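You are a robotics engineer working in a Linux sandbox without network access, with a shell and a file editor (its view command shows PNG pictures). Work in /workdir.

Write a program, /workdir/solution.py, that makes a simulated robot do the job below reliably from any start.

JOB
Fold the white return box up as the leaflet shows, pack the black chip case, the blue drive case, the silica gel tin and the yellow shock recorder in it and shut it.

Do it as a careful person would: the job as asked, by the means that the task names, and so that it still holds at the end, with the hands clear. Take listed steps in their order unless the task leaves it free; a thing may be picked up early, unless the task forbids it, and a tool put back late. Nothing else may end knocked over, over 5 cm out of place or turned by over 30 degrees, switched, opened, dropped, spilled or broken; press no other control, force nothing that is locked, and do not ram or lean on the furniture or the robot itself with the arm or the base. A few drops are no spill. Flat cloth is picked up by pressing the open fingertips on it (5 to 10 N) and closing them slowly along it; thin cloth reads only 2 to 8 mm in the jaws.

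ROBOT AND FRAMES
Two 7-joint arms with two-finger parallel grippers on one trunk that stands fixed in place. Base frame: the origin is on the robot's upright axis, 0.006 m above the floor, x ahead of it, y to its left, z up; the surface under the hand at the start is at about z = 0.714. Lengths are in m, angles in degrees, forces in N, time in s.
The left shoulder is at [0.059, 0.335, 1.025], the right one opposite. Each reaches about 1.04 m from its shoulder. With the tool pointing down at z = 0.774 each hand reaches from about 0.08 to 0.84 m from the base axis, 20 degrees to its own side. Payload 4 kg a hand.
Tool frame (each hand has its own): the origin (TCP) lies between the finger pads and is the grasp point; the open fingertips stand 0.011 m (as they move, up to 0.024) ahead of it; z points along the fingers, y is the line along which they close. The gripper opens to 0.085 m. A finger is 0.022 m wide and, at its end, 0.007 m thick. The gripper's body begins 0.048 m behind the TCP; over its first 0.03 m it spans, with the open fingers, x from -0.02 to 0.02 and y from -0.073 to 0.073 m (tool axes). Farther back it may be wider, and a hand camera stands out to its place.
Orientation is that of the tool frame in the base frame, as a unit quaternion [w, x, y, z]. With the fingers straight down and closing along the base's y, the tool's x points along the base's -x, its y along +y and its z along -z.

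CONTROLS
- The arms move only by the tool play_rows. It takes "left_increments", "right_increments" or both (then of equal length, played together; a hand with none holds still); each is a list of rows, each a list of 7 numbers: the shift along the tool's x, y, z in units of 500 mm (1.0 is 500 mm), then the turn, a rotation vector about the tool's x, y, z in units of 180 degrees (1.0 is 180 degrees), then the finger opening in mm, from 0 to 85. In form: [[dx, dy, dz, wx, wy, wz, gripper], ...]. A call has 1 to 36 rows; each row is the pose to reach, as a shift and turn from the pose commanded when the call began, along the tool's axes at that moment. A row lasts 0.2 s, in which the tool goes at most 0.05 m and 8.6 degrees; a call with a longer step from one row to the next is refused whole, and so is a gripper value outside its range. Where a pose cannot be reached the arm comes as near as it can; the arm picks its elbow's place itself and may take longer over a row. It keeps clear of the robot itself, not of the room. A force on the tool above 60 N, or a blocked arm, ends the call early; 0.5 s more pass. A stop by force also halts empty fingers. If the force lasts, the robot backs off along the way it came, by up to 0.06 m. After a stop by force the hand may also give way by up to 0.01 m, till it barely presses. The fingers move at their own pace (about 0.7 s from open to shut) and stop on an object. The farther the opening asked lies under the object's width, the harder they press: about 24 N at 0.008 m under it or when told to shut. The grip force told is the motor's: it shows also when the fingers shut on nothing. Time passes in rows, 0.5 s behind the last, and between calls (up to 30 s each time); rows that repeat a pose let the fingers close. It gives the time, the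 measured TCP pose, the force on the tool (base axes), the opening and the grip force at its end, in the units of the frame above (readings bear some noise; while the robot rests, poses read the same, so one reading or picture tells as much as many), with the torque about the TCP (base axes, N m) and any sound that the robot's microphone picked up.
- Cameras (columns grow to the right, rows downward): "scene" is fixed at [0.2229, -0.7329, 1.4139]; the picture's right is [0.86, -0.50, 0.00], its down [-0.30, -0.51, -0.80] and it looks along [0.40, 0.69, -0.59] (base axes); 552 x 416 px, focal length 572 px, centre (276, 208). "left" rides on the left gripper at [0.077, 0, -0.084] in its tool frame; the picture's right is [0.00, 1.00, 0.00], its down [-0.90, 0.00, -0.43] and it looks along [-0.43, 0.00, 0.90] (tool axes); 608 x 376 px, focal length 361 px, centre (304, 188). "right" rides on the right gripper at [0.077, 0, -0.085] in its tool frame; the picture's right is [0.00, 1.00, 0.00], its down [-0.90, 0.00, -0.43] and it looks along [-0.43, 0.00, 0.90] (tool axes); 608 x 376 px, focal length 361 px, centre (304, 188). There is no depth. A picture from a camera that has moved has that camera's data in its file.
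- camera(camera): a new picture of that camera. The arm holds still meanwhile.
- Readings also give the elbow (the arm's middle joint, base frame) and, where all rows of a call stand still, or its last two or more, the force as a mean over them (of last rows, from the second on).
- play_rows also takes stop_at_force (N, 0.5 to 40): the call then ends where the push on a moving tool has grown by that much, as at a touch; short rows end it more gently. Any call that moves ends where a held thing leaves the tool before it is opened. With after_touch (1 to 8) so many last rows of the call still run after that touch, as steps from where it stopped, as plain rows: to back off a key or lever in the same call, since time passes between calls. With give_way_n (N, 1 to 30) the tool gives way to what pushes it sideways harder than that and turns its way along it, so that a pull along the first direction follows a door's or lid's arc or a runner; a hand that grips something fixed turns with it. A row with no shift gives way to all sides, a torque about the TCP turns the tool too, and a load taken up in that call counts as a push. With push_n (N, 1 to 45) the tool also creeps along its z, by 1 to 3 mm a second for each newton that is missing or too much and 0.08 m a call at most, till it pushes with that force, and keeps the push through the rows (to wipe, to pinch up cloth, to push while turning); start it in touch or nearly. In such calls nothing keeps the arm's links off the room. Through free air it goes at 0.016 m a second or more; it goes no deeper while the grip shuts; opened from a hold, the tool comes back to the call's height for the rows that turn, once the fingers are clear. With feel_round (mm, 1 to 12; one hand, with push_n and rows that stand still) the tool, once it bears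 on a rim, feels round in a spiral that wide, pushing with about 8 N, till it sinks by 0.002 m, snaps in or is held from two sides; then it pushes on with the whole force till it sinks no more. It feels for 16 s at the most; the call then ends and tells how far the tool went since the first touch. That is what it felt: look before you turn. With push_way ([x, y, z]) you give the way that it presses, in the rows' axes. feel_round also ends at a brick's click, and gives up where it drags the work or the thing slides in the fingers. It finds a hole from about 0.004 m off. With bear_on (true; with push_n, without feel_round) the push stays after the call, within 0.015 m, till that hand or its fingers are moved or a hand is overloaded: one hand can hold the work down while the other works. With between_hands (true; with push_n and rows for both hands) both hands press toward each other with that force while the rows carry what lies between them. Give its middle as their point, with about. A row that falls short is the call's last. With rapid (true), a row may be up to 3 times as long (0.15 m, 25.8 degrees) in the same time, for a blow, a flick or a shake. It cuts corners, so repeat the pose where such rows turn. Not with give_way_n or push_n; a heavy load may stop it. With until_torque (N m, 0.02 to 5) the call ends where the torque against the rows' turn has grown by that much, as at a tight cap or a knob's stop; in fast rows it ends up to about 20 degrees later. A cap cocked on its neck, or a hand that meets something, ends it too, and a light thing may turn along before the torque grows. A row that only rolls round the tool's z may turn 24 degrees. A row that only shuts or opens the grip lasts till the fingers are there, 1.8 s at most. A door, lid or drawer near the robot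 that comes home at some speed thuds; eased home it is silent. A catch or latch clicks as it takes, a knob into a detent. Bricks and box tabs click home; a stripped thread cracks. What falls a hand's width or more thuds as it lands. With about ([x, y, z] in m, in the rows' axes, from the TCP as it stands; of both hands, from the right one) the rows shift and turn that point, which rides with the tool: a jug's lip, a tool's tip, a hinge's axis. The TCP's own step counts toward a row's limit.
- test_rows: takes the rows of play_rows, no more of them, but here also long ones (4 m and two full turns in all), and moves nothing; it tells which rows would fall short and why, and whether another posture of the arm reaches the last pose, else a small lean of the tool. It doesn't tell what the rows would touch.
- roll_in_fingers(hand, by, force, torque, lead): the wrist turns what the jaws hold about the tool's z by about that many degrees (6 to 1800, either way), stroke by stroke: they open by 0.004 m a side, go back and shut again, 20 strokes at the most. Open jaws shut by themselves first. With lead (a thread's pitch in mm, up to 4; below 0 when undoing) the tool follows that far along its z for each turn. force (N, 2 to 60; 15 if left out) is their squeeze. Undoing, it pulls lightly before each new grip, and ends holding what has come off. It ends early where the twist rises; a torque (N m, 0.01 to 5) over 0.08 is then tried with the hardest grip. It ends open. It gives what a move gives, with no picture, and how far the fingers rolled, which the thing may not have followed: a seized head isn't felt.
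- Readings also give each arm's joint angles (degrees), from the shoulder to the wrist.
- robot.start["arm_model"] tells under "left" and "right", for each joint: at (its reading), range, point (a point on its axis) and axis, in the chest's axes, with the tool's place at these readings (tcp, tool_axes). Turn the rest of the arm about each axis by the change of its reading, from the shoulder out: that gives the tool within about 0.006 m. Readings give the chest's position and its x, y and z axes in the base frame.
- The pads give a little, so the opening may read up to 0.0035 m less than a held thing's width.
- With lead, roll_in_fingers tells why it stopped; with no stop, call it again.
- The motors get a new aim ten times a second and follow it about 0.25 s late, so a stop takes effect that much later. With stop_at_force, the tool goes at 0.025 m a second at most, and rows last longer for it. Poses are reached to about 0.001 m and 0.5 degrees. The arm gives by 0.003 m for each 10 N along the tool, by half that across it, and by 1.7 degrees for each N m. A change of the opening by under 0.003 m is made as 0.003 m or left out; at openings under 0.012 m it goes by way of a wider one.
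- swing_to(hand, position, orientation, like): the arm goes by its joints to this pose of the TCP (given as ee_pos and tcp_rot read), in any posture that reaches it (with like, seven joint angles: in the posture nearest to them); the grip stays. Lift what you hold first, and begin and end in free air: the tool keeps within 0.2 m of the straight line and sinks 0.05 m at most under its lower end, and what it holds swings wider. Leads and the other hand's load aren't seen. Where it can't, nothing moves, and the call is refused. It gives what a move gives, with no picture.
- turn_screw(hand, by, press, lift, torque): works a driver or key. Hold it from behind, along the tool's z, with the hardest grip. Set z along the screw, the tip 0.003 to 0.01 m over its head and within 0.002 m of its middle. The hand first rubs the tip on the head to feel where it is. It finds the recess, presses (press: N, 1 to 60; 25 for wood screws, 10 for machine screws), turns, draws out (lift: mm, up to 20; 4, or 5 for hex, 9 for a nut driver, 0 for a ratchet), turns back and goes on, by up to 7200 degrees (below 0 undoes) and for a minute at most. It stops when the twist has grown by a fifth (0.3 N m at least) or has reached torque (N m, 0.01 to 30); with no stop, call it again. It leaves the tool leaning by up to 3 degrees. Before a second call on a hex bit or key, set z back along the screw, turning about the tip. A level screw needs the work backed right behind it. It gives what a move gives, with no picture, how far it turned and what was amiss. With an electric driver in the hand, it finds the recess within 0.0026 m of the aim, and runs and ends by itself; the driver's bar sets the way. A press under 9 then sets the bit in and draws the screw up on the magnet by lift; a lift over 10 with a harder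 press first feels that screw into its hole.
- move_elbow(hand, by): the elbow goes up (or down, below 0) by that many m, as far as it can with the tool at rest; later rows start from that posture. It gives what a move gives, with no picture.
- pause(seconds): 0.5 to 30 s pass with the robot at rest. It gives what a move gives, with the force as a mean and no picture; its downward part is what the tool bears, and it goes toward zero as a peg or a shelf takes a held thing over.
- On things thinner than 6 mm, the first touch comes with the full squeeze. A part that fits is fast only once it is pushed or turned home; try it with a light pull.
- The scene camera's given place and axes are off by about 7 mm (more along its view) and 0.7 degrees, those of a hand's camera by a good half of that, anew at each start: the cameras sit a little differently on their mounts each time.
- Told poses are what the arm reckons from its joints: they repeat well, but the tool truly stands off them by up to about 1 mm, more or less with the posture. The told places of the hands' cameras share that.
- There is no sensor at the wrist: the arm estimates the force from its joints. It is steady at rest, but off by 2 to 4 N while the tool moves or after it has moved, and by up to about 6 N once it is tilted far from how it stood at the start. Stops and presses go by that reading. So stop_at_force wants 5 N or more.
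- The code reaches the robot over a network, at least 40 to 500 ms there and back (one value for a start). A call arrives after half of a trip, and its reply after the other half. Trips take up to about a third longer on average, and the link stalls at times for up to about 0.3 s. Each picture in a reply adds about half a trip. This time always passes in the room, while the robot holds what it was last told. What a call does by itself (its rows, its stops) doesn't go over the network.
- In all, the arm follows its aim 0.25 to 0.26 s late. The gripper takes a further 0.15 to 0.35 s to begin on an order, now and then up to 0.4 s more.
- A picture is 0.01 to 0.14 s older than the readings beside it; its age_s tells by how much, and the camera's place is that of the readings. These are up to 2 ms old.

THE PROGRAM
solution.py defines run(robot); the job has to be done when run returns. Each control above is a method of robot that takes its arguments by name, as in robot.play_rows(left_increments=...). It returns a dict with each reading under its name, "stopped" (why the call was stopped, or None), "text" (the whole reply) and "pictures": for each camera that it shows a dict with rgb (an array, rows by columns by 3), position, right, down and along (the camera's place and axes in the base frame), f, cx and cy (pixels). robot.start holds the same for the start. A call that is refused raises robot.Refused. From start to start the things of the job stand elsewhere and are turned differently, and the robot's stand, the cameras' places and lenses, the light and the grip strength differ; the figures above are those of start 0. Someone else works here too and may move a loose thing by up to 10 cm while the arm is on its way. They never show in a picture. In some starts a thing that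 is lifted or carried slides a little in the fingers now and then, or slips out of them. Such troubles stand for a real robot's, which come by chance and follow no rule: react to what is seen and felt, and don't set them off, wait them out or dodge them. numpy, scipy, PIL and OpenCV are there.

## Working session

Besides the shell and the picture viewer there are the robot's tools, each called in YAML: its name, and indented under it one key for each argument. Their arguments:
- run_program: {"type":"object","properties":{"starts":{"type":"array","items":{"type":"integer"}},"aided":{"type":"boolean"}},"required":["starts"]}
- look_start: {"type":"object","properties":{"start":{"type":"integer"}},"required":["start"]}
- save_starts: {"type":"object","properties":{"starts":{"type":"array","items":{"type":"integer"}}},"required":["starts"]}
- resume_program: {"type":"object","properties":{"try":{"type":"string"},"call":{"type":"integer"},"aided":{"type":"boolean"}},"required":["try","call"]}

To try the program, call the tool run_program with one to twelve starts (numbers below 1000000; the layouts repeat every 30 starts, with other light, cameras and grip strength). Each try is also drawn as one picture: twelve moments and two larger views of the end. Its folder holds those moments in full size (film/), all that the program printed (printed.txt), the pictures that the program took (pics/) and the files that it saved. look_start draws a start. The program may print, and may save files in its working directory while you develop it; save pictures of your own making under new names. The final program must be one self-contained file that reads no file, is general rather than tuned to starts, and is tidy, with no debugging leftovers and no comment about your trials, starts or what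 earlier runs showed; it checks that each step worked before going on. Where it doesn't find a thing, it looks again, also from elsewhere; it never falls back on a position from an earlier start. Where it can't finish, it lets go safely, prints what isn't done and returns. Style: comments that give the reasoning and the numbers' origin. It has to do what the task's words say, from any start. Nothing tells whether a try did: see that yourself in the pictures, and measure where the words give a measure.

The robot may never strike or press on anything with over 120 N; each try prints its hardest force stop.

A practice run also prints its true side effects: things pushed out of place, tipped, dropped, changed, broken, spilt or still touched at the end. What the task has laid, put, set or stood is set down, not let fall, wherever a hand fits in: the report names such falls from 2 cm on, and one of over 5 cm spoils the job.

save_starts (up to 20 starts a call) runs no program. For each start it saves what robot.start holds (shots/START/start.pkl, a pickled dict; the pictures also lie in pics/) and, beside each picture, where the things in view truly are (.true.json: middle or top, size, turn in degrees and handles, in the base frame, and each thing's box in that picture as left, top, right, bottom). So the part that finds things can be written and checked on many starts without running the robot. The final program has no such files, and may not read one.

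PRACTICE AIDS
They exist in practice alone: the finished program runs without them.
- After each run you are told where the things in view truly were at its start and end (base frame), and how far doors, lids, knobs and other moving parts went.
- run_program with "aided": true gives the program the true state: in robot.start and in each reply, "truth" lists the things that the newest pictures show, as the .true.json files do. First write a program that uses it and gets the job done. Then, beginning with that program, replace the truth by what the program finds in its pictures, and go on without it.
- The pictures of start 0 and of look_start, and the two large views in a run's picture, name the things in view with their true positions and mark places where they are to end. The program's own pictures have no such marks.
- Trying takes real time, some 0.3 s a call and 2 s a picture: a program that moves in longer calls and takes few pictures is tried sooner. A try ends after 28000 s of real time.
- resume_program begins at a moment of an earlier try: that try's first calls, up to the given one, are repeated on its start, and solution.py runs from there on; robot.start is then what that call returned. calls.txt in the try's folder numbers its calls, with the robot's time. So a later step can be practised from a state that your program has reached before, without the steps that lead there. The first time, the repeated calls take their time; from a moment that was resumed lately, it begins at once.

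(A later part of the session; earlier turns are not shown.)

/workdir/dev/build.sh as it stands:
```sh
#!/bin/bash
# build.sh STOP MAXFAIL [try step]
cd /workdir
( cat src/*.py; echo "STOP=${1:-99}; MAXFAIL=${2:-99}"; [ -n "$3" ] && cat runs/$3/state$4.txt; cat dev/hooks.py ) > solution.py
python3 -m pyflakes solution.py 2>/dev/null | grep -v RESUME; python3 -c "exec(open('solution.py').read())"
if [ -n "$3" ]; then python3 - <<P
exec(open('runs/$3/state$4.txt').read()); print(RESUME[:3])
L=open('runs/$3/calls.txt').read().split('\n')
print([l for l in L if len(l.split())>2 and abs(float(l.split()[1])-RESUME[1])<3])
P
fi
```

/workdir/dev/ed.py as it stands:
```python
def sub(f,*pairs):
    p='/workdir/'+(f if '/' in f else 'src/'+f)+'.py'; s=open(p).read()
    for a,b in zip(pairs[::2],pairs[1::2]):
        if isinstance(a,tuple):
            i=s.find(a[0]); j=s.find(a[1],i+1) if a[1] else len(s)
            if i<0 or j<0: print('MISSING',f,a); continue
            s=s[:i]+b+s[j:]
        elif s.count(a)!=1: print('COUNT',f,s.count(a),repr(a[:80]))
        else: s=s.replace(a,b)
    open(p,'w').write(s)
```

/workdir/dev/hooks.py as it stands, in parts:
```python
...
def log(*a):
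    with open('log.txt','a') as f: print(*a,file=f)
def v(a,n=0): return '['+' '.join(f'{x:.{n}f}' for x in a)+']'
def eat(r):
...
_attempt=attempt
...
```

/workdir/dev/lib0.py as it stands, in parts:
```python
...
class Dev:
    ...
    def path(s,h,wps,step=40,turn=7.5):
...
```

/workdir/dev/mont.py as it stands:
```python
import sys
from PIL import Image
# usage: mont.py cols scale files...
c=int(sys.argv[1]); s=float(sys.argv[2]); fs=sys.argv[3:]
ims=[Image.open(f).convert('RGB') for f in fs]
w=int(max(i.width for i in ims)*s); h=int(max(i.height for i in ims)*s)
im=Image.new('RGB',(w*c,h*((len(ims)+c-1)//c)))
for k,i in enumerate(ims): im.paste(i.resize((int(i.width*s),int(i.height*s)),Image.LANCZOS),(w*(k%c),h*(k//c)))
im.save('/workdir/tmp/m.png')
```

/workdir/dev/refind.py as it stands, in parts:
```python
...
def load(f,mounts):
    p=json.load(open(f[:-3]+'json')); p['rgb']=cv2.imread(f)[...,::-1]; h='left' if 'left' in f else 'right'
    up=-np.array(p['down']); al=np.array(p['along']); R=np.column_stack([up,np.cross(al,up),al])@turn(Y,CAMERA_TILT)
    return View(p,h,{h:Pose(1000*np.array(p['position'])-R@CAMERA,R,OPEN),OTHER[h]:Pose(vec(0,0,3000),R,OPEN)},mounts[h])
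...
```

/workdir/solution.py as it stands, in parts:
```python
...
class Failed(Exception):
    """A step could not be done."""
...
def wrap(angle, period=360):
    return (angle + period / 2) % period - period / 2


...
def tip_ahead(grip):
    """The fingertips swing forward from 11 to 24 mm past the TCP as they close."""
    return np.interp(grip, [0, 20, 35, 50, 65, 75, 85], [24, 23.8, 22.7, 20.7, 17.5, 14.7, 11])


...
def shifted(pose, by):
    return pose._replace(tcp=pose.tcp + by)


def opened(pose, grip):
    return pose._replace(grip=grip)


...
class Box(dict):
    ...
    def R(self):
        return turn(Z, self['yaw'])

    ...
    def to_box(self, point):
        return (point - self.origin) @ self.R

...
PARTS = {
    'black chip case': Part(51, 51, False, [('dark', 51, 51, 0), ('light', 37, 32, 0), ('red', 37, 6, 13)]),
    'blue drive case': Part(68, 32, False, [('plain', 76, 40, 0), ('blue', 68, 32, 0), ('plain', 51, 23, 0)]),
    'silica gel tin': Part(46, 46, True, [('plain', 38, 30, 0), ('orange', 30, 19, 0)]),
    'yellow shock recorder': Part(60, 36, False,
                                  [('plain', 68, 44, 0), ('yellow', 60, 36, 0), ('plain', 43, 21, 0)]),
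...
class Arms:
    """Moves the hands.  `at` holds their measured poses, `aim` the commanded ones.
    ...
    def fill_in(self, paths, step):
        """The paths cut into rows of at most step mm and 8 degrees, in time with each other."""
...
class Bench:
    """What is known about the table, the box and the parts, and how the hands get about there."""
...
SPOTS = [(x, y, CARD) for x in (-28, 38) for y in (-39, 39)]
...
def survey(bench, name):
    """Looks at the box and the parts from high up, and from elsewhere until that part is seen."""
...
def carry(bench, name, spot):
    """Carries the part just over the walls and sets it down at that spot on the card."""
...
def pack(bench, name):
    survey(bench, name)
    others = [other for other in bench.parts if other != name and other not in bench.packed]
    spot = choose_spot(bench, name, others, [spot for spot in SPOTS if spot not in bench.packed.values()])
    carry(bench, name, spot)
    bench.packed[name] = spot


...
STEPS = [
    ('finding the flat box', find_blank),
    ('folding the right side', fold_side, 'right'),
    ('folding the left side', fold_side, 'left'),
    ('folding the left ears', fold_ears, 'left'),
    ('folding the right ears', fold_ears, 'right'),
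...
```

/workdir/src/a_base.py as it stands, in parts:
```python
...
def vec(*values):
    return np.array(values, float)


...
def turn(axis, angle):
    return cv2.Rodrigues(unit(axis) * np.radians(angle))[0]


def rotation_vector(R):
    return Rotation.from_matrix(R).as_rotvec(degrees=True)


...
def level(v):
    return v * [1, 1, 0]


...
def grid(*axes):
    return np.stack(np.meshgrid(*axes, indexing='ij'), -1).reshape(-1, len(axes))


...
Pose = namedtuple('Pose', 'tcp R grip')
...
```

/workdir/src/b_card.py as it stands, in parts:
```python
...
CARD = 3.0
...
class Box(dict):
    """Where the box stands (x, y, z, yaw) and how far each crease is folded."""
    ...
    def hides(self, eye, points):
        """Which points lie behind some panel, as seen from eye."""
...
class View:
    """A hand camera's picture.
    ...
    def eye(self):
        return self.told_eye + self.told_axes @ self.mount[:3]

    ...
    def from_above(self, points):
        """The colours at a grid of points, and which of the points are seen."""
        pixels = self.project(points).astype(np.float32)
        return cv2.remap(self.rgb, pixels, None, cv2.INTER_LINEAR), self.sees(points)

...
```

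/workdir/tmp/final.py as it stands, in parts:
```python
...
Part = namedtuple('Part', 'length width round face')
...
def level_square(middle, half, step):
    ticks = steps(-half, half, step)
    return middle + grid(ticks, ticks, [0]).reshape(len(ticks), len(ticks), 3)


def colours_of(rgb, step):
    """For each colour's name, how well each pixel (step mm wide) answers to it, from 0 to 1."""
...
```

```bash
cd /workdir && cat src/g_pack.py src/c_scene.py; tail -32 runs/099_start241/calls.txt | tr '\n' ';'; ls runs/099_start241/pics/*.png | tail -9; python3 dev/mont.py 3 0.8 $(ls runs/099_start241/pics/*.png | tail -9 | head -6)
```

```text
# -------------------------------------------------------------------- packing
# The flap will sweep down to x = -60 and the wings to y = 92, so the parts keep inside that.

SPOTS = [(x, y, CARD) for x in (-28, 38) for y in (-39, 39)]
SPOTS_ON_LID = [(x, y, CARD) for x in (182, 260) for y in (-46, 46)]
OVER_THE_WALLS = 66 * Z
Way = namedtuple('Way', 'cost hand pick put')


def gripping(foot, closing, lean, width):
    """The hand round a part, closing along that heading and leaning across it."""
    camera = turn(Z, closing) @ Y
    R = tool(camera, lean * camera)
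    return Pose(foot + 12 * level(R[:, 2]) + (2.5 + dip(R)) * Z - tip_ahead(width) * R[:, 2], R, width)


def ways_to_carry(bench, name, spot):
    """The ways to take the part and set it down at that spot, best first."""
    def cost(hand, pose, play):
        return strain(hand, wrist_of(pose)) * 2 + bench.crowding(opened(pose, min(pose.grip + play, OPEN)), name)

    part, sighting, box = PARTS[name], bench.parts[name], bench.box
    on_card = bench.lies_on(name, 'floor') or bench.lies_on(name, 'lid')
    foot = level(sighting.at) + (box['z'] + CARD * on_card) * Z
    ways = []
    for hand in HANDS:
        for across, lean in grid(range(0, 360, 30 if part.round else 90), [0, -12, 12, -24, 24, -36]):
            pick = gripping(foot, sighting.yaw + across, lean, part.width if across % 180 else part.length)
            if not in_reach(hand, pick):
                continue
            picking = cost(hand, pick, 20) + abs(lean) / 6 + excess(pick.grip - 51) / 3 + 3 * (hand == 'left')
            for closing in range(0, 360, 90):
                put = gripping(box.to_base(spot), box['yaw'] + closing, lean, pick.grip)
                lengthwise = (closing - across) % 180 == 0
                rolls = [lean_and_roll(hand, pose)[1] for pose in (pick, put)]
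                ways.append(Way(picking + cost(hand, put, 8) + abs(rolls[1] - rolls[0]) / 60
                                + excess(np.abs(rolls).max() - 100) / 20
                                + lengthwise * excess(part.length - 51) * (1 if spot[0] < 0 else 0.2),
                                hand, pick, put))
    return sorted(ways, key=lambda way: way.cost)


def choose_spot(bench, name, others, spots):
    """The one of the spots for this part that leaves the best ones for the others."""
    if not spots:
        raise Failed(f'there is no room for the {name}')
    costs = [[min((way.cost for way in ways_to_carry(bench, part, spot)), default=1000) for spot in spots]
             for part in [name, *others][:len(spots)]]
    return spots[linear_sum_assignment(costs)[1][0]]


def survey(bench, name):
    """Looks at the box and the parts from high up, and from elsewhere until that part is seen."""
    last_seen = level(bench.box.to_box(bench.parts[name].at)) if name in bench.parts else -200 * Y
    for hand, target in (('right', 0.8 * last_seen), ('left', vec(0, -40, 0)), ('right', vec(-150, -150, 0)),
                         ('right', vec(120, -200, 0)), ('right', vec(0, -320, 0))):
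        bench.park(OTHER[hand], bench.box.to_base(target))
        known, view = bench.box, bench.view(hand, target, 430 * Z)
        moved = not bench.locate([view]) or np.linalg.norm(bench.box.place - known.place) > 7
        if moved:
            bench.look(hand, 0 * X, 300 * Z)
        else:
            bench.box = known   # the near view that this came from is the more exact one
        if name in bench.note_parts([view]):
            return
    raise Failed(f'the {name} is not found')


def look_at_part(bench, hand, name, foot):
    """Finds the part near that place and tells how far off it lies.

    It looks from where the hand is, and then from beside there, since a label may glare.
    """
    here = bench.arms.aim[hand]
    for aside in (0, 50, -50):
        if aside:
            bench.arms.move({hand: [shifted(here, 20 * Z), shifted(here, 20 * Z + aside * here.R[:, 1])]})
        sighting = find_part(PARTS[name], [bench.picture(hand)], foot + PART_HEIGHT * Z, 90)
        if aside:
            bench.arms.move({hand: [shifted(here, 20 * Z), here]})
        if sighting:
            bench.parts[name] = sighting
            return level(sighting.at - foot)
    raise Failed(f'the {name} is not where it should be')


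def carry(bench, name, spot):
    """Carries the part just over the walls and sets it down at that spot on the card."""
    def plan(way):
        pick, put, shut = way.pick, way.put, way.pick.grip - 8
        swing = lean_and_roll(hand, put)[1] - lean_and_roll(hand, pick)[1]
        wide = opened(pick, min(pick.grip + 20, OPEN))
        return [[shifted(wide, OVER_THE_WALLS)], [wide], [pick],
                [Pose(pick.tcp + t * level(put.tcp - pick.tcp) + OVER_THE_WALLS, turn(Z, t * swing) @ pick.R, shut)
                 for t in np.linspace(0, 1, 5)], [opened(put, shut)]]

    arms, planned, ways = bench.arms, bench.parts[name], ways_to_carry(bench, name, spot)
    if not ways:
        raise Failed(f'the {name} is out of reach')
    hand = ways[0].hand
    bench.park(OTHER[hand], planned.at, bench.box.to_base(spot), wrist_of(ways[0].pick), wrist_of(ways[0].put))
    _, (wide,), (pick,), across, down = bench.approach(hand, [plan(way) for way in ways[:20] if way.hand == hand])
    off = look_at_part(bench, hand, name, planned.at - PART_HEIGHT * Z)
    turned = not PARTS[name].round and abs(wrap(bench.parts[name].yaw - planned.yaw, 180)) > 10
    if np.linalg.norm(off) > 10 or turned:
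        raise Failed(f'the {name} has been moved')
    arms.move({hand: [shifted(wide, off + 25 * Z), shifted(wide, off)]}, 14)
    arms.grip(hand, across[0].grip)
    if not -5 < arms.at[hand].grip - pick.grip < 4:
        raise Failed(f'the {name} is not in the jaws')
    try:
        arms.move({hand: across}, 30, carrying=True)
        arms.move({hand: [shifted(down[0], 12 * Z), shifted(down[0], 6 * Z)] + down}, 20, carrying=True)
    except Failed:
        if arms.holds(hand):
            up = shifted(arms.aim[hand], (across[0].tcp - arms.aim[hand].tcp) * Z)
            arms.move({hand: [up, across[0], opened(pick, across[0].grip)]}, 12)
        raise
    arms.grip(hand, pick.grip + 8)
    arms.move({hand: [shifted(arms.aim[hand], 90 * Z)]}, 25)
    if np.linalg.norm(look_at_part(bench, hand, name, bench.box.to_base(spot))) > 10:
        raise Failed(f'the {name} is not in its place')


def set_aside(bench, name, *others):
    """Puts the part on the flat lid, where it is out of the way wherever the blank goes."""
    bench.release()
    survey(bench, name)
    if not bench.lies_on(name, 'lid'):
        free = [spot for spot in SPOTS_ON_LID if bench.gap_to_parts(bench.box.to_base(spot)) > 37]
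        carry(bench, name, choose_spot(bench, name, others, free))


def pack(bench, name):
    survey(bench, name)
    others = [other for other in bench.parts if other != name and other not in bench.packed]
    spot = choose_spot(bench, name, others, [spot for spot in SPOTS if spot not in bench.packed.values()])
    carry(bench, name, spot)
    bench.packed[name] = spot


# -------------------------------------------------------- the parts, the table

# face: rectangles (colour, length, width, shift across), each painted over the one before
Part = namedtuple('Part', 'length width round face')
PART_HEIGHT = 17
PARTS = {
    'black chip case': Part(51, 51, False, [('dark', 51, 51, 0), ('light', 37, 32, 0), ('red', 37, 6, 13)]),
    'blue drive case': Part(68, 32, False, [('plain', 76, 40, 0), ('blue', 68, 32, 0), ('plain', 51, 23, 0)]),
    'silica gel tin': Part(46, 46, True, [('plain', 38, 30, 0), ('orange', 30, 19, 0)]),
    'yellow shock recorder': Part(60, 36, False,
                                  [('plain', 68, 44, 0), ('yellow', 60, 36, 0), ('plain', 43, 21, 0)]),
}
HUES = {'red': (2, 10), 'orange': (19, 11), 'yellow': (44, 12), 'blue': (224, 20)}
Sighting = namedtuple('Sighting', 'score at yaw')


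def level_square(middle, half, step):
    ticks = steps(-half, half, step)
    return middle + grid(ticks, ticks, [0]).reshape(len(ticks), len(ticks), 3)


def colours_of(rgb, step):
    """For each colour's name, how well each pixel (step mm wide) answers to it, from 0 to 1."""
    hue, saturation, value = cv2.split(cv2.cvtColor(rgb + 10, cv2.COLOR_RGB2HSV))
    # Glare pales a colour but leaves the difference between its channels.
    vivid = np.clip(np.maximum((saturation - 0.24) / 0.2, (saturation * value - 25) / 20), 0, 1)
    colours = {name: vivid * np.clip(2.5 - 2 * abs(wrap(hue - middle)) / width, 0, 1)
               for name, (middle, width) in HUES.items()}
    light = np.clip((value / ndimage.maximum_filter(value, int(30 / step)) - 0.45) / 0.2, 0, 1)
    return {**colours, 'plain': 1 - vivid, 'light': light * (1 - vivid), 'dark': 1 - light}


def match_face(part, view, middle, half, step, yaws):
    """The best sighting of the part's top in a level square round middle."""
    points = level_square(middle, half, step)
    rgb, seen = view.from_above(points)
    colours = colours_of(rgb, step)
    best = Sighting(0, middle, 0)
    for yaw in yaws:
        along, across, _ = np.moveaxis(level_square(0, 42, step) @ turn(Z, yaw), 2, 0)
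        taken, score = np.zeros(along.shape, bool), 1
        for colour, length, width, shift in part.face[::-1]:
            zone = (abs(along) < length / 2) & (abs(across - shift) < width / 2) & ~taken
            taken |= zone
            score = score * abs(cv2.filter2D(colours[colour] * seen, -1, zone / zone.sum(),
                                             borderType=cv2.BORDER_CONSTANT)) ** (1 / len(part.face))
        if score.max() > best.score:
            best = Sighting(score.max(), points.reshape(-1, 3)[score.argmax()], yaw)
    return best


def find_part(part, views, middle, half):
    """Where the views show the part's top, which is level with middle; None if nowhere."""
    sightings = []
    for view in views:
        rough = match_face(part, view, middle, half, 3, range(0, 360, 15))
        sightings.append(match_face(part, view, rough.at, 54, 1, rough.yaw + steps(-12, 12, 2)))
    best = max(sightings, key=lambda sighting: sighting.score)
    return best if best.score > 0.66 else None


class Table:
    """The table's near and left edges, and whatever else lies on it round the flat blank."""

    STEP = 3
    DEPTH = 700     # measured in pictures; a raised board stands over the far edge

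    def __init__(self, box, views, sightings):
        self.points = level_square(box.origin, 600, self.STEP)
        flat = self.points.reshape(-1, 3)
        known = box.hides(box.origin + 1e6 * Z, flat).reshape(self.points.shape[:2])
        known = ndimage.binary_dilation(known, iterations=3)
        pictures = [view.from_above(self.points) for view in views]
        pictures = [(rgb, seen & ~known) for rgb, seen in pictures]
        self.edges = self.find_edges(box, pictures)
        for sighting in sightings:
            known |= np.linalg.norm((self.points - sighting.at)[..., :2], axis=2) < 60
        top = (self.margin(self.points) > 25) & ~known
        taken = np.zeros(top.shape, bool)
        for rgb, seen in pictures:
            grey = rgb.mean(2)
            unlike = (colours_of(rgb, self.STEP)['plain'] < 0.3) | (grey > 1.6 * np.median(grey[seen & top]))
            taken |= ndimage.binary_opening(unlike & seen & top, iterations=3)
        self.free = self.STEP * ndimage.distance_transform_edt(~taken)

    def find_edges(self, box, pictures):
        """(outward normal, distance) of two white rims at right angles to each other."""
        ridges = []
        for rgb, seen in pictures:
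            bright = np.log(rgb.mean(2) + 5)
            ridge = bright - ndimage.grey_opening(bright, 9)
            ridges.append(self.points[(ridge > 0.15) & ndimage.binary_erosion(seen, iterations=2)])
        ridges = np.concatenate(ridges) - box.origin

        def best_line(angle):
            normal = turn(Z, angle) @ X
            counts, limits = np.histogram(ridges @ normal, steps(0, 600, 2))
            counts = np.convolve(counts, [-0.5] * 6 + [1] * 6 + [-0.5] * 6, 'same')
            return counts.max(), (normal, box.origin @ normal + limits[counts.argmax()] + 6)

        corners = [(best_line(angle + 90), best_line(angle + 180))
                   for angle in box['yaw'] + steps(-45, 45, 0.5)]
        return [edge for _, edge in max(corners, key=lambda pair: pair[0][0] + pair[1][0])]

    def margin(self, points):
        """How far the points lie inside the table's edges."""
        return np.min([distance - points @ normal for normal, distance in self.edges], 0)

    def short_of_board(self, points):
        normal, distance = self.edges[1]
        return self.DEPTH - (distance - points @ normal)

    def brink(self, points):
        """From 0 to 1, how likely a fingertip set down just outside these points slips off the table."""
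        return np.interp(self.margin(points), [-14, -6, 16, 24], [0, 1, 1, 0])

    def clearance(self, points):
        """How far the points lie from things that are not part of the job."""
        cells = np.rint((points - self.points[0, 0])[..., :2] / self.STEP).astype(int)
        return self.free[tuple(np.moveaxis(np.clip(cells, 0, len(self.free) - 1), -1, 0))]


266 580.0 s test_rows;267 582.7 s play_rows;268 583.0 s test_rows;269 584.3 s play_rows;270 584.6 s test_rows;271 586.5 s play_rows;272 586.7 s camera;273 589.0 s test_rows;274 591.7 s play_rows;275 592.0 s test_rows;276 595.7 s play_rows;277 595.9 s camera;278 598.0 s test_rows;279 601.5 s play_rows;280 601.8 s test_rows;281 604.2 s play_rows;282 604.4 s camera;283 606.4 s test_rows;284 607.7 s play_rows;285 608.0 s test_rows;286 611.6 s play_rows;287 611.9 s camera;288 613.8 s test_rows;289 615.1 s play_rows;290 615.4 s test_rows;291 618.1 s play_rows;292 618.3 s camera;293 621.0 s play_rows;294 621.2 s test_rows;295 622.6 s play_rows;296 622.8 s test_rows;297 625.5 s play_rows;runs/099_start241/pics/288_left.png
runs/099_start241/pics/294_right.png
runs/099_start241/pics/299_right.png
runs/099_start241/pics/304_right.png
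runs/099_start241/pics/314_right.png
runs/099_start241/pics/320_left.png
runs/099_start241/pics/325_right.png
runs/099_start241/pics/330_right.png
runs/099_start241/pics/335_right.png
```

View /workdir/tmp/m.png

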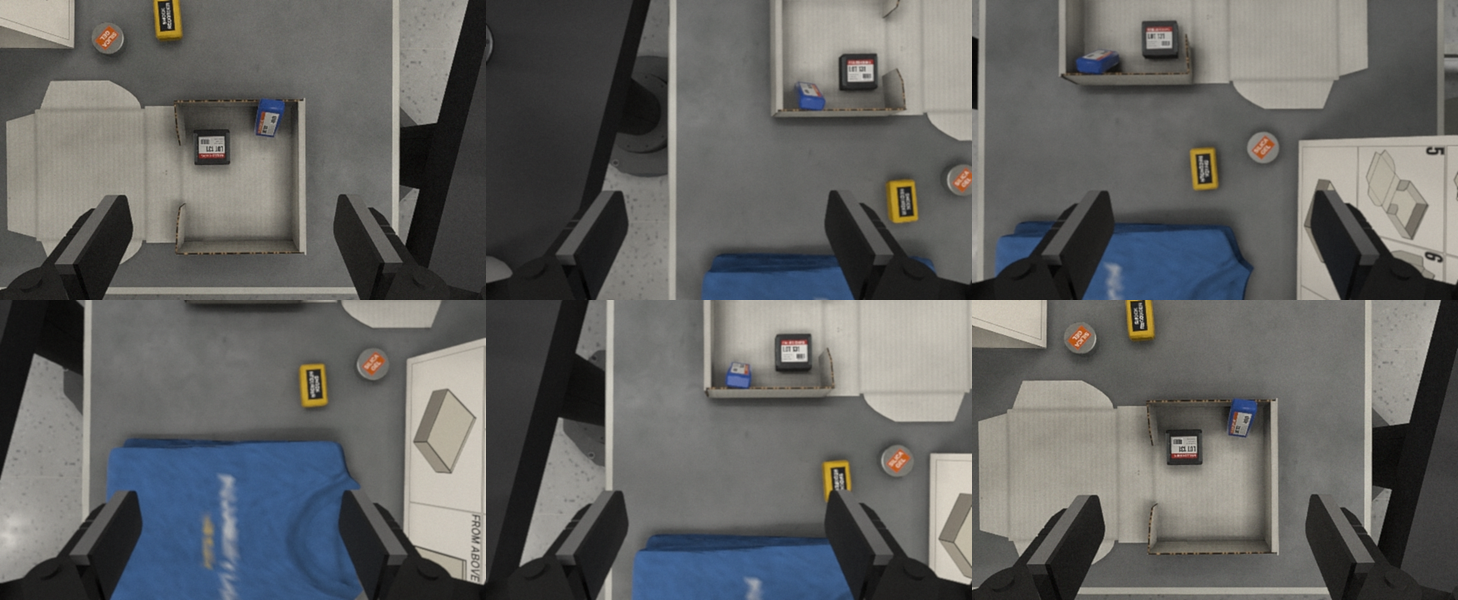

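```bash
cd /workdir && cat > dev/drop.sh <<'X'
#!/bin/bash
# drop.sh try "offsets": practice only: lets each part go over the right wall and recovers it
cd /workdir; dev/build.sh 8 99 $1 7; echo "OFFS=$2" >> solution.py; cat >> solution.py <<'E'
_move3=Arms.move
def move3(s,paths,*a,**k):
    if k.get('carrying') and NOW.get('drop') is not None:
        (h,p),=s.fill_in(paths,2).items(); b=B[0].box
        ys=[b.to_box(q.tcp+q.R[:,2]*(tip_ahead(q.grip)-8))[1] for q in p]
        n=int(np.argmin(abs(np.array(ys)+101.5-NOW['drop'])+(np.array([q.tcp[2] for q in p])<min(q.tcp[2] for q in paths[h])-3)*100))
        NOW['drop']=None; NOW['dropped']=1
        _move3(s,{h:p[:n:12]+[p[n]]},30); _move3(s,{h:[opened(p[n],min(p[n].grip+22,85))]*3})
        _move3(s,{h:[shifted(s.aim[h],20*Z)]})
        raise Failed('dropped on purpose: the held thing left the tool')
    _move3(s,paths,*a,**k)
Arms.move=move3
def truth(bench,name):
    eat(bench.robot.r.camera(camera='scene')); t=THINGS[name]
    return f"{name[:5]} at{v(bench.box.to_box(1e3*np.array(t['centre'])))} tilt {t['tilt']} yaw {wrap(t['yaw']-bench.box['yaw']):.0f}"
VIEWS=[]
_pic=Bench.picture
def pic(s,h):
    w=_pic(s,h); VIEWS.append(w); return w
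Bench.picture=pic
def drops(bench):
    def say(*a): log(*a); print(*a,file=open('drops.txt','a'))
    for i,name in enumerate(PARTS):
        for j,off in enumerate(OFFS[i]+[None]):
            NOW['drop']=off; NOW['dropped']=0
            for k in range(4):
                VIEWS.clear(); things=dict(THINGS)
                try:
                    if off is None: pack(bench,name); say('packed',truth(bench,name)); break
                    survey(bench,name)
                    inside=bench.box.to_box(bench.parts[name].at)[1]>-101
                    carry(bench,name,(bench.box.to_box(bench.parts[name].at)[0],-170,0) if inside else min([s for s in SPOTS if s not in bench.packed.values()],key=lambda s:s[1]))
                except Failed as e:
                    pickle.dump(dict(views=[x.raw for x in VIEWS],after=dict(bench.box),things=things,mounts=bench.mounts,name=name),open(f"drop{i}{j}{k}.pkl",'wb'))
                    _attempt(bench,let_go)
                    if NOW['dropped']: say('DROP',off,truth(bench,name)); break
                    say('  trouble',str(e)[:80],truth(bench,name))
                    if 'not found' in str(e): k=9; break
            else: k=9
            if k==9: break
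STEPS[7]=('drops',drops)
E
X
chmod +x dev/drop.sh; dev/drop.sh 088_start223 "[[20,-20,10,-10],[-20,20,-10,10],[-8,8,-16,16],[8,-8,22,-22]]"
```

```text
(7, 463.5, 213)
['212 463.5 s play_rows', '213 463.9 s camera']
```

resume_program:
  try: "088_start223"
  call: 213
  aided: true

```text
start 223: the program ran to its end; ended at 1005 s after 352 calls; force stops 0; side effects: rb chips was dropped, not set down; rb recorder was dropped, not set down; rb gel was dropped, not set down; black chip case was let fall 6 cm into its place; silica gel tin was let fall 5 cm into its place; yellow shock recorder was let fall 6 cm into its place; picture: runs/100_start223/film.png
truly, at the start (base frame, m): white return box middle [0.502, -0.002, 0.719], turned -29.0 degrees; black chip case middle [0.652, -0.205, 0.726], turned -30.0 degrees; white return box inside top [0.503, -0.001, 0.721], turned -29.0 degrees; blue drive case middle [0.705, -0.131, 0.726], turned -58.0 degrees; silica gel tin middle [0.762, -0.054, 0.726], turned -61.0 degrees; yellow shock recorder middle [0.811, 0.036, 0.727], turned -49.0 degrees; white return box right front ear middle [0.56, -0.162, 0.719], turned to -0.0 degrees (shut 90.0, open 0.0); white return box inner wall middle [0.421, -0.151, 0.719], turned to -0.0 degrees (shut 90.0, open 0.0); white return box wall top middle [0.435, -0.126, 0.719], turned to -0.0 degrees (shut 90.0, open 0.0); white return box front wall middle [0.449, -0.101, 0.719], turned to -0.0 degrees (shut 90.0, open 0.0); white return box left back ear middle [0.445, 0.157, 0.719], turned to 0.0 degrees (shut 90.0, open 0.0); white return box left lid wing middle [0.507, 0.249, 0.719], turned to 0.0 degrees (shut 90.0, open 0.0); white return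 box right side middle [0.614, -0.063, 0.719], turned to 0.0 degrees (shut 90.0, open 0.0); white return box back wall middle [0.556, 0.096, 0.719], turned to -0.0 degrees (shut 90.0, open 0.0); white return box lid middle [0.608, 0.19, 0.719], turned to -0.0 degrees (shut 90.0, open 0.0); white return box left front ear middle [0.337, -0.04, 0.719], turned to -0.0 degrees (shut 90.0, open 0.0)
truly, at the end (base frame, m): white return box middle [0.477, 0.008, 0.719], turned -30.0 degrees; black chip case middle [0.485, -0.045, 0.729], turned 140.0 degrees; white return box inside top [0.478, 0.009, 0.721], turned -30.0 degrees; blue drive case middle [0.569, -0.142, 0.726], turned 37.0 degrees; silica gel tin middle [0.577, -0.043, 0.741], turned -120.0 degrees; yellow shock recorder middle [0.519, 0.009, 0.73], turned 149.0 degrees; white return box left lid wing middle [0.487, 0.259, 0.719], turned to -0.0 degrees (shut 90.0, open 0.0); white return box wall top middle [0.436, -0.065, 0.77], turned to 90.6 degrees (shut 90.0, open 0.0); white return box left back ear middle [0.455, 0.114, 0.744], turned to 94.3 degrees (shut 90.0, open 0.0); white return box front wall middle [0.434, -0.068, 0.745], turned to 89.5 degrees (shut 90.0, open 0.0); white return box inner wall middle [0.438, -0.061, 0.745], turned to 88.6 degrees (shut 90.0, open 0.0); white return box lid middle [0.587, 0.198, 0.719], turned to -0.0 degrees (shut 90.0, open 0.0); white return box left side middle [0.39, 0.058, 0.745], turned to 91.5 degrees (shut 90.0, open 0.0); white return box back wall middle [0.533, 0.105, 0.719], turned to 0.0 degrees (shut 90.0, open 0.0); white return box lid flap middle [0.638, 0.287, 0.719], turned to 0.0 degrees (shut 90.0, open 0.0); white return box right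 side middle [0.565, -0.042, 0.745], turned to 91.5 degrees (shut 90.0, open 0.0)
truly, parts that move: white return box right front ear turns from 90 (shut) to 0 (open) degrees: -0 at the start, -70.3 to 156 on the way, 89.6 at the end; white return box inner wall turns from 90 (shut) to 0 (open) degrees: -0 at the start, -0 to 110.7 on the way, 88.6 at the end; white return box wall top turns from 90 (shut) to 0 (open) degrees: -0 at the start, -3.4 to 90.6 on the way, 90.6 at the end; white return box front wall turns from 90 (shut) to 0 (open) degrees: -0 at the start, -0 to 90.8 on the way, 89.5 at the end; white return box left back ear turns from 90 (shut) to 0 (open) degrees: 0 at the start, -64.3 to 161.8 on the way, 94.3 at the end; white return box left lid wing turns from 90 (shut) to 0 (open) degrees: 0 at the start, 0 to 0 on the way, -0 at the end; white return box right side turns from 90 (shut) to 0 (open) degrees: 0 at the start, 0 to 158.3 on the way, 91.5 at the end; white return box back wall turns from 90 (shut) to 0 (open) degrees: -0 at the start, -0.3 to 0.6 on the way, 0 at the end
```

```bash
cd /workdir && d=$(ls -d runs/* | tail -1); cat $d/drops.txt; grep -A12 CRASH $d/log.txt
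```

```text
DROP 20 black at[-42 -33 11] tilt 180 yaw 80
  trouble the black chip case is not found black at[-42 -33 11] tilt 180 yaw 80
DROP -20 blue  at[-84 -152 8] tilt 180 yaw -23
  trouble the blue drive case is not found blue  at[-84 -152 8] tilt 180 yaw -23
DROP -8 silic at[6 -110 23] tilt 90 yaw 180
  trouble the silica gel tin is not where it should be silic at[6 -110 23] tilt 90 yaw 180
  trouble the silica gel tin is not where it should be silic at[6 -110 23] tilt 90 yaw 180
  trouble the silica gel tin is not where it should be silic at[6 -110 23] tilt 90 yaw 180
  trouble the silica gel tin is not where it should be silic at[6 -110 23] tilt 90 yaw 180
DROP 8 yello at[22 -34 12] tilt 180 yaw 89
  trouble the yellow shock recorder is not found yello at[22 -34 12] tilt 180 yaw 89
```

```bash
cd /workdir && python3 - <<'E'
import pickle, numpy as np, cv2
d='runs/100_start223/'
import glob; print(sorted(glob.glob(d+'drop*.pkl')))
p=pickle.load(open(d+'drop310.pkl','rb'))
ims=[v[0]['rgb'] for v in p['views']][:3]
p=pickle.load(open(d+'drop210.pkl','rb'))
ims+=[v[0]['rgb'] for v in p['views']][-1:]
m=np.vstack([np.hstack(ims[:2]),np.hstack(ims[2:4])])
cv2.imwrite('tmp/m.png',m[...,::-1])
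E
grep -n "class View" -A62 src/b_card.py; grep -n "def hides" -A22 src/b_card.py;  grep -n "def gap" -A18 src/b_card.py
```

```text
['runs/100_start223/drop000.pkl', 'runs/100_start223/drop010.pkl', 'runs/100_start223/drop100.pkl', 'runs/100_start223/drop110.pkl', 'runs/100_start223/drop200.pkl', 'runs/100_start223/drop210.pkl', 'runs/100_start223/drop211.pkl', 'runs/100_start223/drop212.pkl', 'runs/100_start223/drop213.pkl', 'runs/100_start223/drop300.pkl', 'runs/100_start223/drop310.pkl']
191:class View:
192-    """A hand camera's picture.
193-
194-    `mount` is how the camera sits off its told place (shift and turn along its
195-    own axes); all views of one hand share that array.
196-    """
197-
198-    def __init__(self, picture, hand, poses, mount):
199-        self.hand, self.mount = hand, mount
200-        self.rgb = np.asarray(picture['rgb'], np.float32)
201-        self.grey = cv2.GaussianBlur(self.rgb.mean(2), (0, 0), 0.7) + 5
202-        white = self.rgb[self.grey >= np.percentile(self.grey, 80)].mean(0)
203-        warmth = cv2.GaussianBlur(self.rgb[..., 0] / white[0] - self.rgb[..., 2] / white[2], (0, 0), 1)
204-        self.brown = ndimage.white_tophat(np.maximum(warmth, -0.06), 13)
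205-        cast = self.rgb[self.rgb.min(2) > 0.7 * self.rgb.max(2)].mean(0)
206-        self.rgb = self.rgb * cast.mean() / cast
207-        self.told_eye = 1000 * np.array(picture['position'])
208-        self.told_axes = np.column_stack([picture[k] for k in ('right', 'down', 'along')])
209-        self.focal = picture['f']
210-        self.centre = vec(picture['cx'], picture['cy']) - 0.5
211-        self.size = vec(*self.grey.shape[::-1])
212-        balls = [hand_balls(poses[h], with_body=h != hand) for h in HANDS]
213-        self.balls, self.radii = (np.concatenate(part) for part in zip(*balls))
214-        self.fields = {}
215-
216-    @property
217-    def eye(self):
218-        return self.told_eye + self.told_axes @ self.mount[:3]
219-
220-    @property
221-    def axes(self):
222-        return self.told_axes @ cv2.Rodrigues(np.radians(self.mount[3:]))[0]
223-
224-    def project(self, points):
225-        local = (points - self.eye) @ self.axes
226-        return self.centre + self.focal * local[..., :2] / np.maximum(local[..., 2:], 1)
227-
228-    def sees(self, points):
229-        """Which points are in the picture and not behind a hand."""
230-        pixels = self.project(points)
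231-        to_balls = self.balls - self.eye
232-        grazing = np.sqrt(np.maximum((to_balls ** 2).sum(1) - self.radii ** 2, 0))
233-        rays = points - self.eye
234-        behind = np.linalg.norm(rays, axis=-1, keepdims=True) > grazing - self.radii
235-        covered = ((unit(rays) @ to_balls.T > grazing) & behind).any(-1)
236-        return ((pixels > 3) & (pixels < self.size - 4)).all(-1) & ~covered
237-
238-    def from_above(self, points):
239-        """The colours at a grid of points, and which of the points are seen."""
240-        pixels = self.project(points).astype(np.float32)
241-        return cv2.remap(self.rgb, pixels, None, cv2.INTER_LINEAR), self.sees(points)
242-
243-    def marks(self, points, along, across, cut):
244-        """Pixels of edge points, and the edges' outward normals in the picture."""
245-        pixels = self.project(points)
246-        normals = unit(self.project(points + along) - pixels)[..., ::-1] * [1, -1]
247-        outward = ((self.project(points + across) - pixels) * normals).sum(-1, keepdims=True)
248-        return Marks(pixels, normals * np.sign(outward), cut)
249-
250-    def match(self, marks, blur):
251-        """From 0 to 1, how clearly the picture has a step or a brown band at the marks."""
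252-        def at(field, pixels):
253-            pixels = np.clip(np.rint(pixels), 0, self.size - 1).astype(int)
149:    def hides(self, eye, points):
150-        """Which points lie behind some panel, as seen from eye."""
151-        hidden = np.zeros(len(points), bool)
152-        for name, (R, shift) in self.frames().items():
153-            start, ray = (points - shift) @ R, unit(eye - points) @ R
154-            way = (CARD / 2 - start[:, 2]) / np.where(ray[:, 2] == 0, 1e-9, ray[:, 2])
155-            corners, _, normals = sides_of(PANELS[name].outline)
156-            outside = (start + way[:, None] * ray) @ normals.T - (corners * normals).sum(1)
157-            hidden |= (way > 0) & (outside.max(1) < CARD / 2)
158-        return hidden
159-
160-    def shown(self, view, panels=PANELS):
161-        """The rim points that the view should show.
162-
163-        A cut shows as a brown band where it faces the camera.  A face shows as
164-        a step from white to darker only where it is lit, which is from above.
165-        """
166-        rim = self.rim()
167-        facing = (unit(view.eye - rim[:, 0]) * rim[:, 3]).sum(1)
168-        sharp = np.isin(RIM_CREASE, [name for name in CREASES if self[name] > 60]) & RIM_OUTER
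169-        clear = np.where(RIM_CUT, facing > 0.55, (facing > 0.15) & (rim[:, 3, 2] > 0.5))
170-        index = np.flatnonzero(((RIM_CREASE == '') | sharp) & clear & np.isin(RIM_PANEL, list(panels)))
171-        return index[view.sees(rim[index, 0]) & ~self.hides(view.eye, rim[index, 0] + 2 * rim[index, 3])]
142:    def gap(self, poses):
143-        """The least distance between a hand at any of the poses and the card's raised rims."""
144-        rim = self.rim()[RIM_CUT, 0]
145-        rim = rim[rim[:, 2] > self['z'] + 2 * CARD]
146-        return min((cdist(rim, balls) - radii).min(initial=100)
147-                   for balls, radii in (hand_balls(pose, with_body=True) for pose in poses))
148-
149-    def hides(self, eye, points):
150-        """Which points lie behind some panel, as seen from eye."""
151-        hidden = np.zeros(len(points), bool)
152-        for name, (R, shift) in self.frames().items():
153-            start, ray = (points - shift) @ R, unit(eye - points) @ R
154-            way = (CARD / 2 - start[:, 2]) / np.where(ray[:, 2] == 0, 1e-9, ray[:, 2])
155-            corners, _, normals = sides_of(PANELS[name].outline)
156-            outside = (start + way[:, None] * ray) @ normals.T - (corners * normals).sum(1)
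157-            hidden |= (way > 0) & (outside.max(1) < CARD / 2)
158-        return hidden
159-
160-    def shown(self, view, panels=PANELS):
```

View /workdir/tmp/m.png

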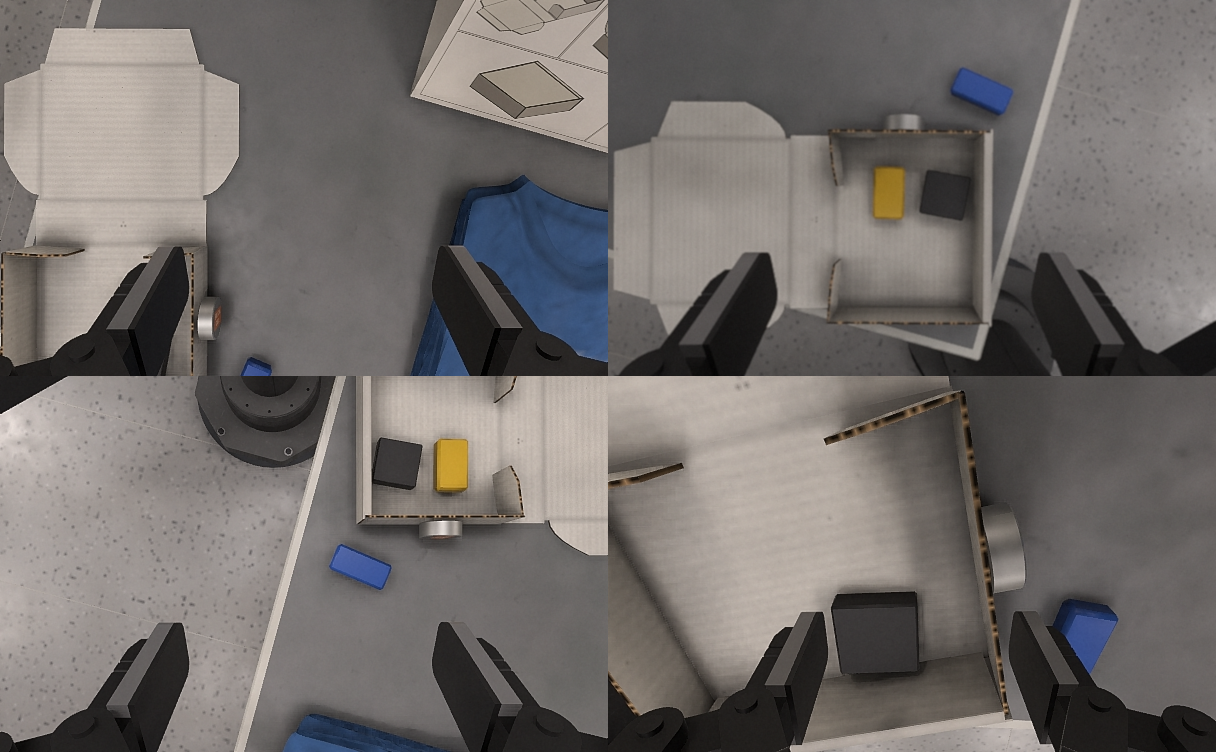

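```bash
cd /workdir && grep -n "Sighting\|\.yaw\|PART_HEIGHT" src/*.py | grep -v "^src/c_scene" | cut -c1-150; python3 - <<'E'
import sys; sys.path.insert(0,'dev')
from ed import sub
sub('c_scene', """Part = namedtuple('Part', 'length width round face')
PART_HEIGHT = 17
PARTS = {
    'black chip case': Part(51, 51, False, [('dark', 51, 51, 0), ('light', 37, 32, 0), ('red', 37, 6, 13)]),
    'blue drive case': Part(68, 32, False, [('plain', 76, 40, 0), ('blue', 68, 32, 0), ('plain', 51, 23, 0)]),
    'silica gel tin': Part(46, 46, True, [('plain', 38, 30, 0), ('orange', 30, 19, 0)]),
    'yellow shock recorder': Part(60, 36, False,
""", """Part = namedtuple('Part', 'length width round body face')
PART_HEIGHT = 17
PARTS = {
    'black chip case': Part(51, 51, False, 'black', [('dark', 51, 51, 0), ('light', 37, 32, 0), ('red', 37, 6, 13)]),
    'blue drive case': Part(68, 32, False, 'blue', [('plain', 76, 40, 0), ('blue', 68, 32, 0), ('plain', 51, 23, 0)]),
    'silica gel tin': Part(46, 46, True, 'metal', [('plain', 38, 30, 0), ('orange', 30, 19, 0)]),
    'yellow shock recorder': Part(60, 36, False, 'yellow',
""")
sub('c_scene', """Sighting = namedtuple('Sighting', 'score at yaw')
""", """# at, yaw: the middle of the part's top and its heading, before it is turned by `tilt` about its centre
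Sighting = namedtuple('Sighting', 'score at yaw tilt', defaults=[np.eye(3)])
""")
sub('c_scene', """class Table:
""", '''def body_of(part, view, box, points, step):
    """At each of the points, 1 where the view shows the part's colour, -1 where not, 0 where it is hidden."""
    rgb, seen = view.from_above(points)
    seen &= ~box.hides(view.eye, points.reshape(-1, 3)).reshape(seen.shape)
    shade = rgb.max(2) / np.percentile(rgb.max(2)[seen] if seen.any() else 1, 40)
    colours = {**colours_of(rgb, step), 'black': np.interp(shade, [0.7, 0.85], [1, 0]), 'metal': 0 * shade}
    return (2 * ndimage.grey_closing(colours[part.body] * seen, int(38 / step)) - 1) * seen    # closed over its label


def find_tumbled(part, views, box, middle, half):
    """Finds a part by its outline: one that slips out over a wall may turn over, stand up or lean there."""
    rim = ([turn(Z, angle) @ vec(1, 0, z) for angle, z in grid(range(0, 360, 20), [-1, 1])] if part.round
           else grid(*[[-1, 1]] * 3)) * vec(part.length, part.width, PART_HEIGHT) / 2
    rests = [*grid(range(0, 180, 5), [0], [0]), *grid(range(0, 180, 10), [90], [0, 90]),
             *grid(range(0, 360, 90), range(20, 90, 10), [0, 90])]
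    for half, step in ((half, 4), (90, 1.5)):
        middle = level(middle) + (box['z'] + PART_HEIGHT) * Z
        points, best = level_square(middle, half, step), Sighting(0, middle, 0)
        bodies = [body_of(part, view, box, points, step) for view in views]
        for axis, slope, across in rests:
            yaw, tilt = box['yaw'] + axis + across, turn(turn(Z, box['yaw'] + axis) @ X, slope)
            corners = rim @ (tilt @ turn(Z, yaw)).T
            centre = (CARD / 2 - PART_HEIGHT - corners[:, 2].min()) * Z
            agreed, shown = 0, 600 / step ** 2      # a glimpse of a few cm2 proves nothing
            for view, body in zip(views, bodies):
                rays = middle + centre + corners - view.eye
                outline = view.eye + rays * (middle - view.eye)[2] / rays[:, 2:] - middle
                inside = np.zeros((2 * int(66 / step) + 1,) * 2)
                hull = cv2.convexHull(np.int32(16 * (outline[:, 1::-1] / step + len(inside) // 2)))
                cv2.fillConvexPoly(inside, hull, 1, shift=4)
                around = cv2.dilate(inside, None, iterations=round(8 / step))
                agreed = agreed + cv2.filter2D(body, -1, 2 * inside - around)
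                shown = shown + cv2.filter2D(abs(np.sign(body)), -1, around)
            score = agreed / shown
            if score.max() > best.score:
                at = points.reshape(-1, 3)[score.argmax()] + centre + PART_HEIGHT / 2 * Z
                best = Sighting(score.max(), at, yaw, tilt)
        middle = best.at
    return best if best.score > 0 else None


class Table:
''')
E
cat > dev/tumb.py <<'E'
import sys,pickle,glob,time
exec(''.join(open(f).read() for f in sorted(glob.glob('/workdir/src/*.py'))))
np.set_printoptions(precision=0,suppress=True)
def load(f):
    p=pickle.load(open(f,'rb'))
    return p,[View(a,h,{k:Pose(*q) for k,q in ps.items()},p['mounts'][h]) for a,h,ps in p['views']],Box(p['after'])
if __name__=='__main__':
  for f in sys.argv[2:]:
    p,views,box=load(f)
    for name in (PARTS if sys.argv[1]=='all' else [p['name']]):
        t0=time.time(); s=find_tumbled(PARTS[name],views,box,box.origin,300); t=p['things'][name]; c=1e3*np.array(t['centre'])
        print(f[-11:-4],len(views),name[:5],'true',box.to_box(c),'tilt',t['tilt'],'|',*(('%.2f'%s.score,'err',s.at-8.5*Z-c,'tilt %.0f'%np.linalg.norm(rotation_vector(s.tilt)),'yaw err %.0f'%wrap(s.yaw-t['yaw'],90)) if s else ['none']),'%.0fs'%(time.time()-t0))
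E
python3 dev/tumb.py all runs/100_start223/drop310.pkl runs/100_start223/drop010.pkl
```

```text
src/e_bench.py:153:        sightings = {name: find_part(part, views, self.box.origin + PART_HEIGHT * Z, 480)
src/e_bench.py:169:                off = abs((points - sighting.at) @ turn(Z, sighting.yaw))[..., :2] - vec(*PARTS[name][:2]) / 2
src/e_bench.py:181:                + excess(6 + radii - gaps)[heights < PART_HEIGHT + 6].max(initial=0)
src/g_pack.py:28:            pick = gripping(foot, sighting.yaw + across, lean, part.width if across % 180 else part.length)
src/g_pack.py:78:        sighting = find_part(PARTS[name], [bench.picture(hand)], foot + PART_HEIGHT * Z, 90)
src/g_pack.py:103:    off = look_at_part(bench, hand, name, planned.at - PART_HEIGHT * Z)
src/g_pack.py:104:    turned = not PARTS[name].round and abs(wrap(bench.parts[name].yaw - planned.yaw, 180)) > 10
drop310 5 black true [-42. -31.  11.] tilt 180 | 0.56 err [246. 337.  16.] tilt 60 yaw err 10 3s
drop310 5 blue  true [ -84. -152.    8.] tilt 180 | 0.85 err [-1. -1.  2.] tilt 0 yaw err -2 3s
drop310 5 silic true [   6. -110.   23.] tilt 90 | 0.64 err [-332.   36.   -1.] tilt 40 yaw err 0 3s
drop310 5 yello true [ 22. -34.  12.] tilt 180 | 0.79 err [-0.  0. -2.] tilt 0 yaw err 1 3s
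drop010 5 black true [-42. -33.  11.] tilt 180 | 0.69 err [157. 350.  16.] tilt 60 yaw err 10 3s
drop010 5 blue  true [  -7. -265.    8.] tilt 0 | 0.75 err [ 56. 384.   8.] tilt 30 yaw err 28 3s
drop010 5 silic true [  88. -276.    8.] tilt 0 | 0.63 err [ 95. 242.  17.] tilt 60 yaw err 31 3s
drop010 5 yello true [ 190. -274.    9.] tilt 0 | 0.73 err [-48. 221.   6.] tilt 20 yaw err 19 3s
```

```bash
cd /workdir && python3 - <<'E'
import sys; sys.path.insert(0,'dev')
from ed import sub
sub('c_scene', '''    """At each of the points, 1 where the view shows the part's colour, -1 where not, 0 where it is hidden."""
''','''    """For each of the points, how well the view shows the part's colour there, and whether it shows the point."""
''')
sub('c_scene', """    return (2 * ndimage.grey_closing(colours[part.body] * seen, int(38 / step)) - 1) * seen    # closed over its label
""", """    return np.dstack([ndimage.grey_closing(colours[part.body] * seen, int(38 / step)) * seen, seen])
""")
sub('c_scene', """            agreed, shown = 0, 600 / step ** 2      # a glimpse of a few cm2 proves nothing
""", """            within = around = vec(0, 400 / step ** 2)       # a glimpse of a few cm2 proves nothing
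""")
sub('c_scene', """                around = cv2.dilate(inside, None, iterations=round(8 / step))
                agreed = agreed + cv2.filter2D(body, -1, 2 * inside - around)
                shown = shown + cv2.filter2D(abs(np.sign(body)), -1, around)
            score = agreed / shown
""", """                within = within + cv2.filter2D(body, -1, inside)
                around = around + cv2.filter2D(body, -1, cv2.dilate(inside, None, iterations=round(8 / step)) - inside)
            score = within[..., 0] / within[..., 1] - around[..., 0] / around[..., 1]
""")
E
python3 dev/tumb.py all runs/100_start223/drop310.pkl runs/100_start223/drop010.pkl
```

```text
drop310 5 black true [-42. -31.  11.] tilt 180 | 0.53 err [ 296. -140.   16.] tilt 90 yaw err 0 6s
drop310 5 blue  true [ -84. -152.    8.] tilt 180 | 0.84 err [-1. -1.  2.] tilt 0 yaw err -2 6s
drop310 5 silic true [   6. -110.   23.] tilt 90 | none 6s
drop310 5 yello true [ 22. -34.  12.] tilt 180 | 0.79 err [-0.  0. -2.] tilt 0 yaw err 1 6s
drop010 5 black true [-42. -33.  11.] tilt 180 | 0.53 err [98. 20. 16.] tilt 90 yaw err 10 6s
drop010 5 blue  true [  -7. -265.    8.] tilt 0 | 0.83 err [ 1. -1.  2.] tilt 0 yaw err -2 6s
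drop010 5 silic true [  88. -276.    8.] tilt 0 | none 6s
drop010 5 yello true [ 190. -274.    9.] tilt 0 | 0.85 err [ 1. -0.  1.] tilt 0 yaw err -1 6s
```

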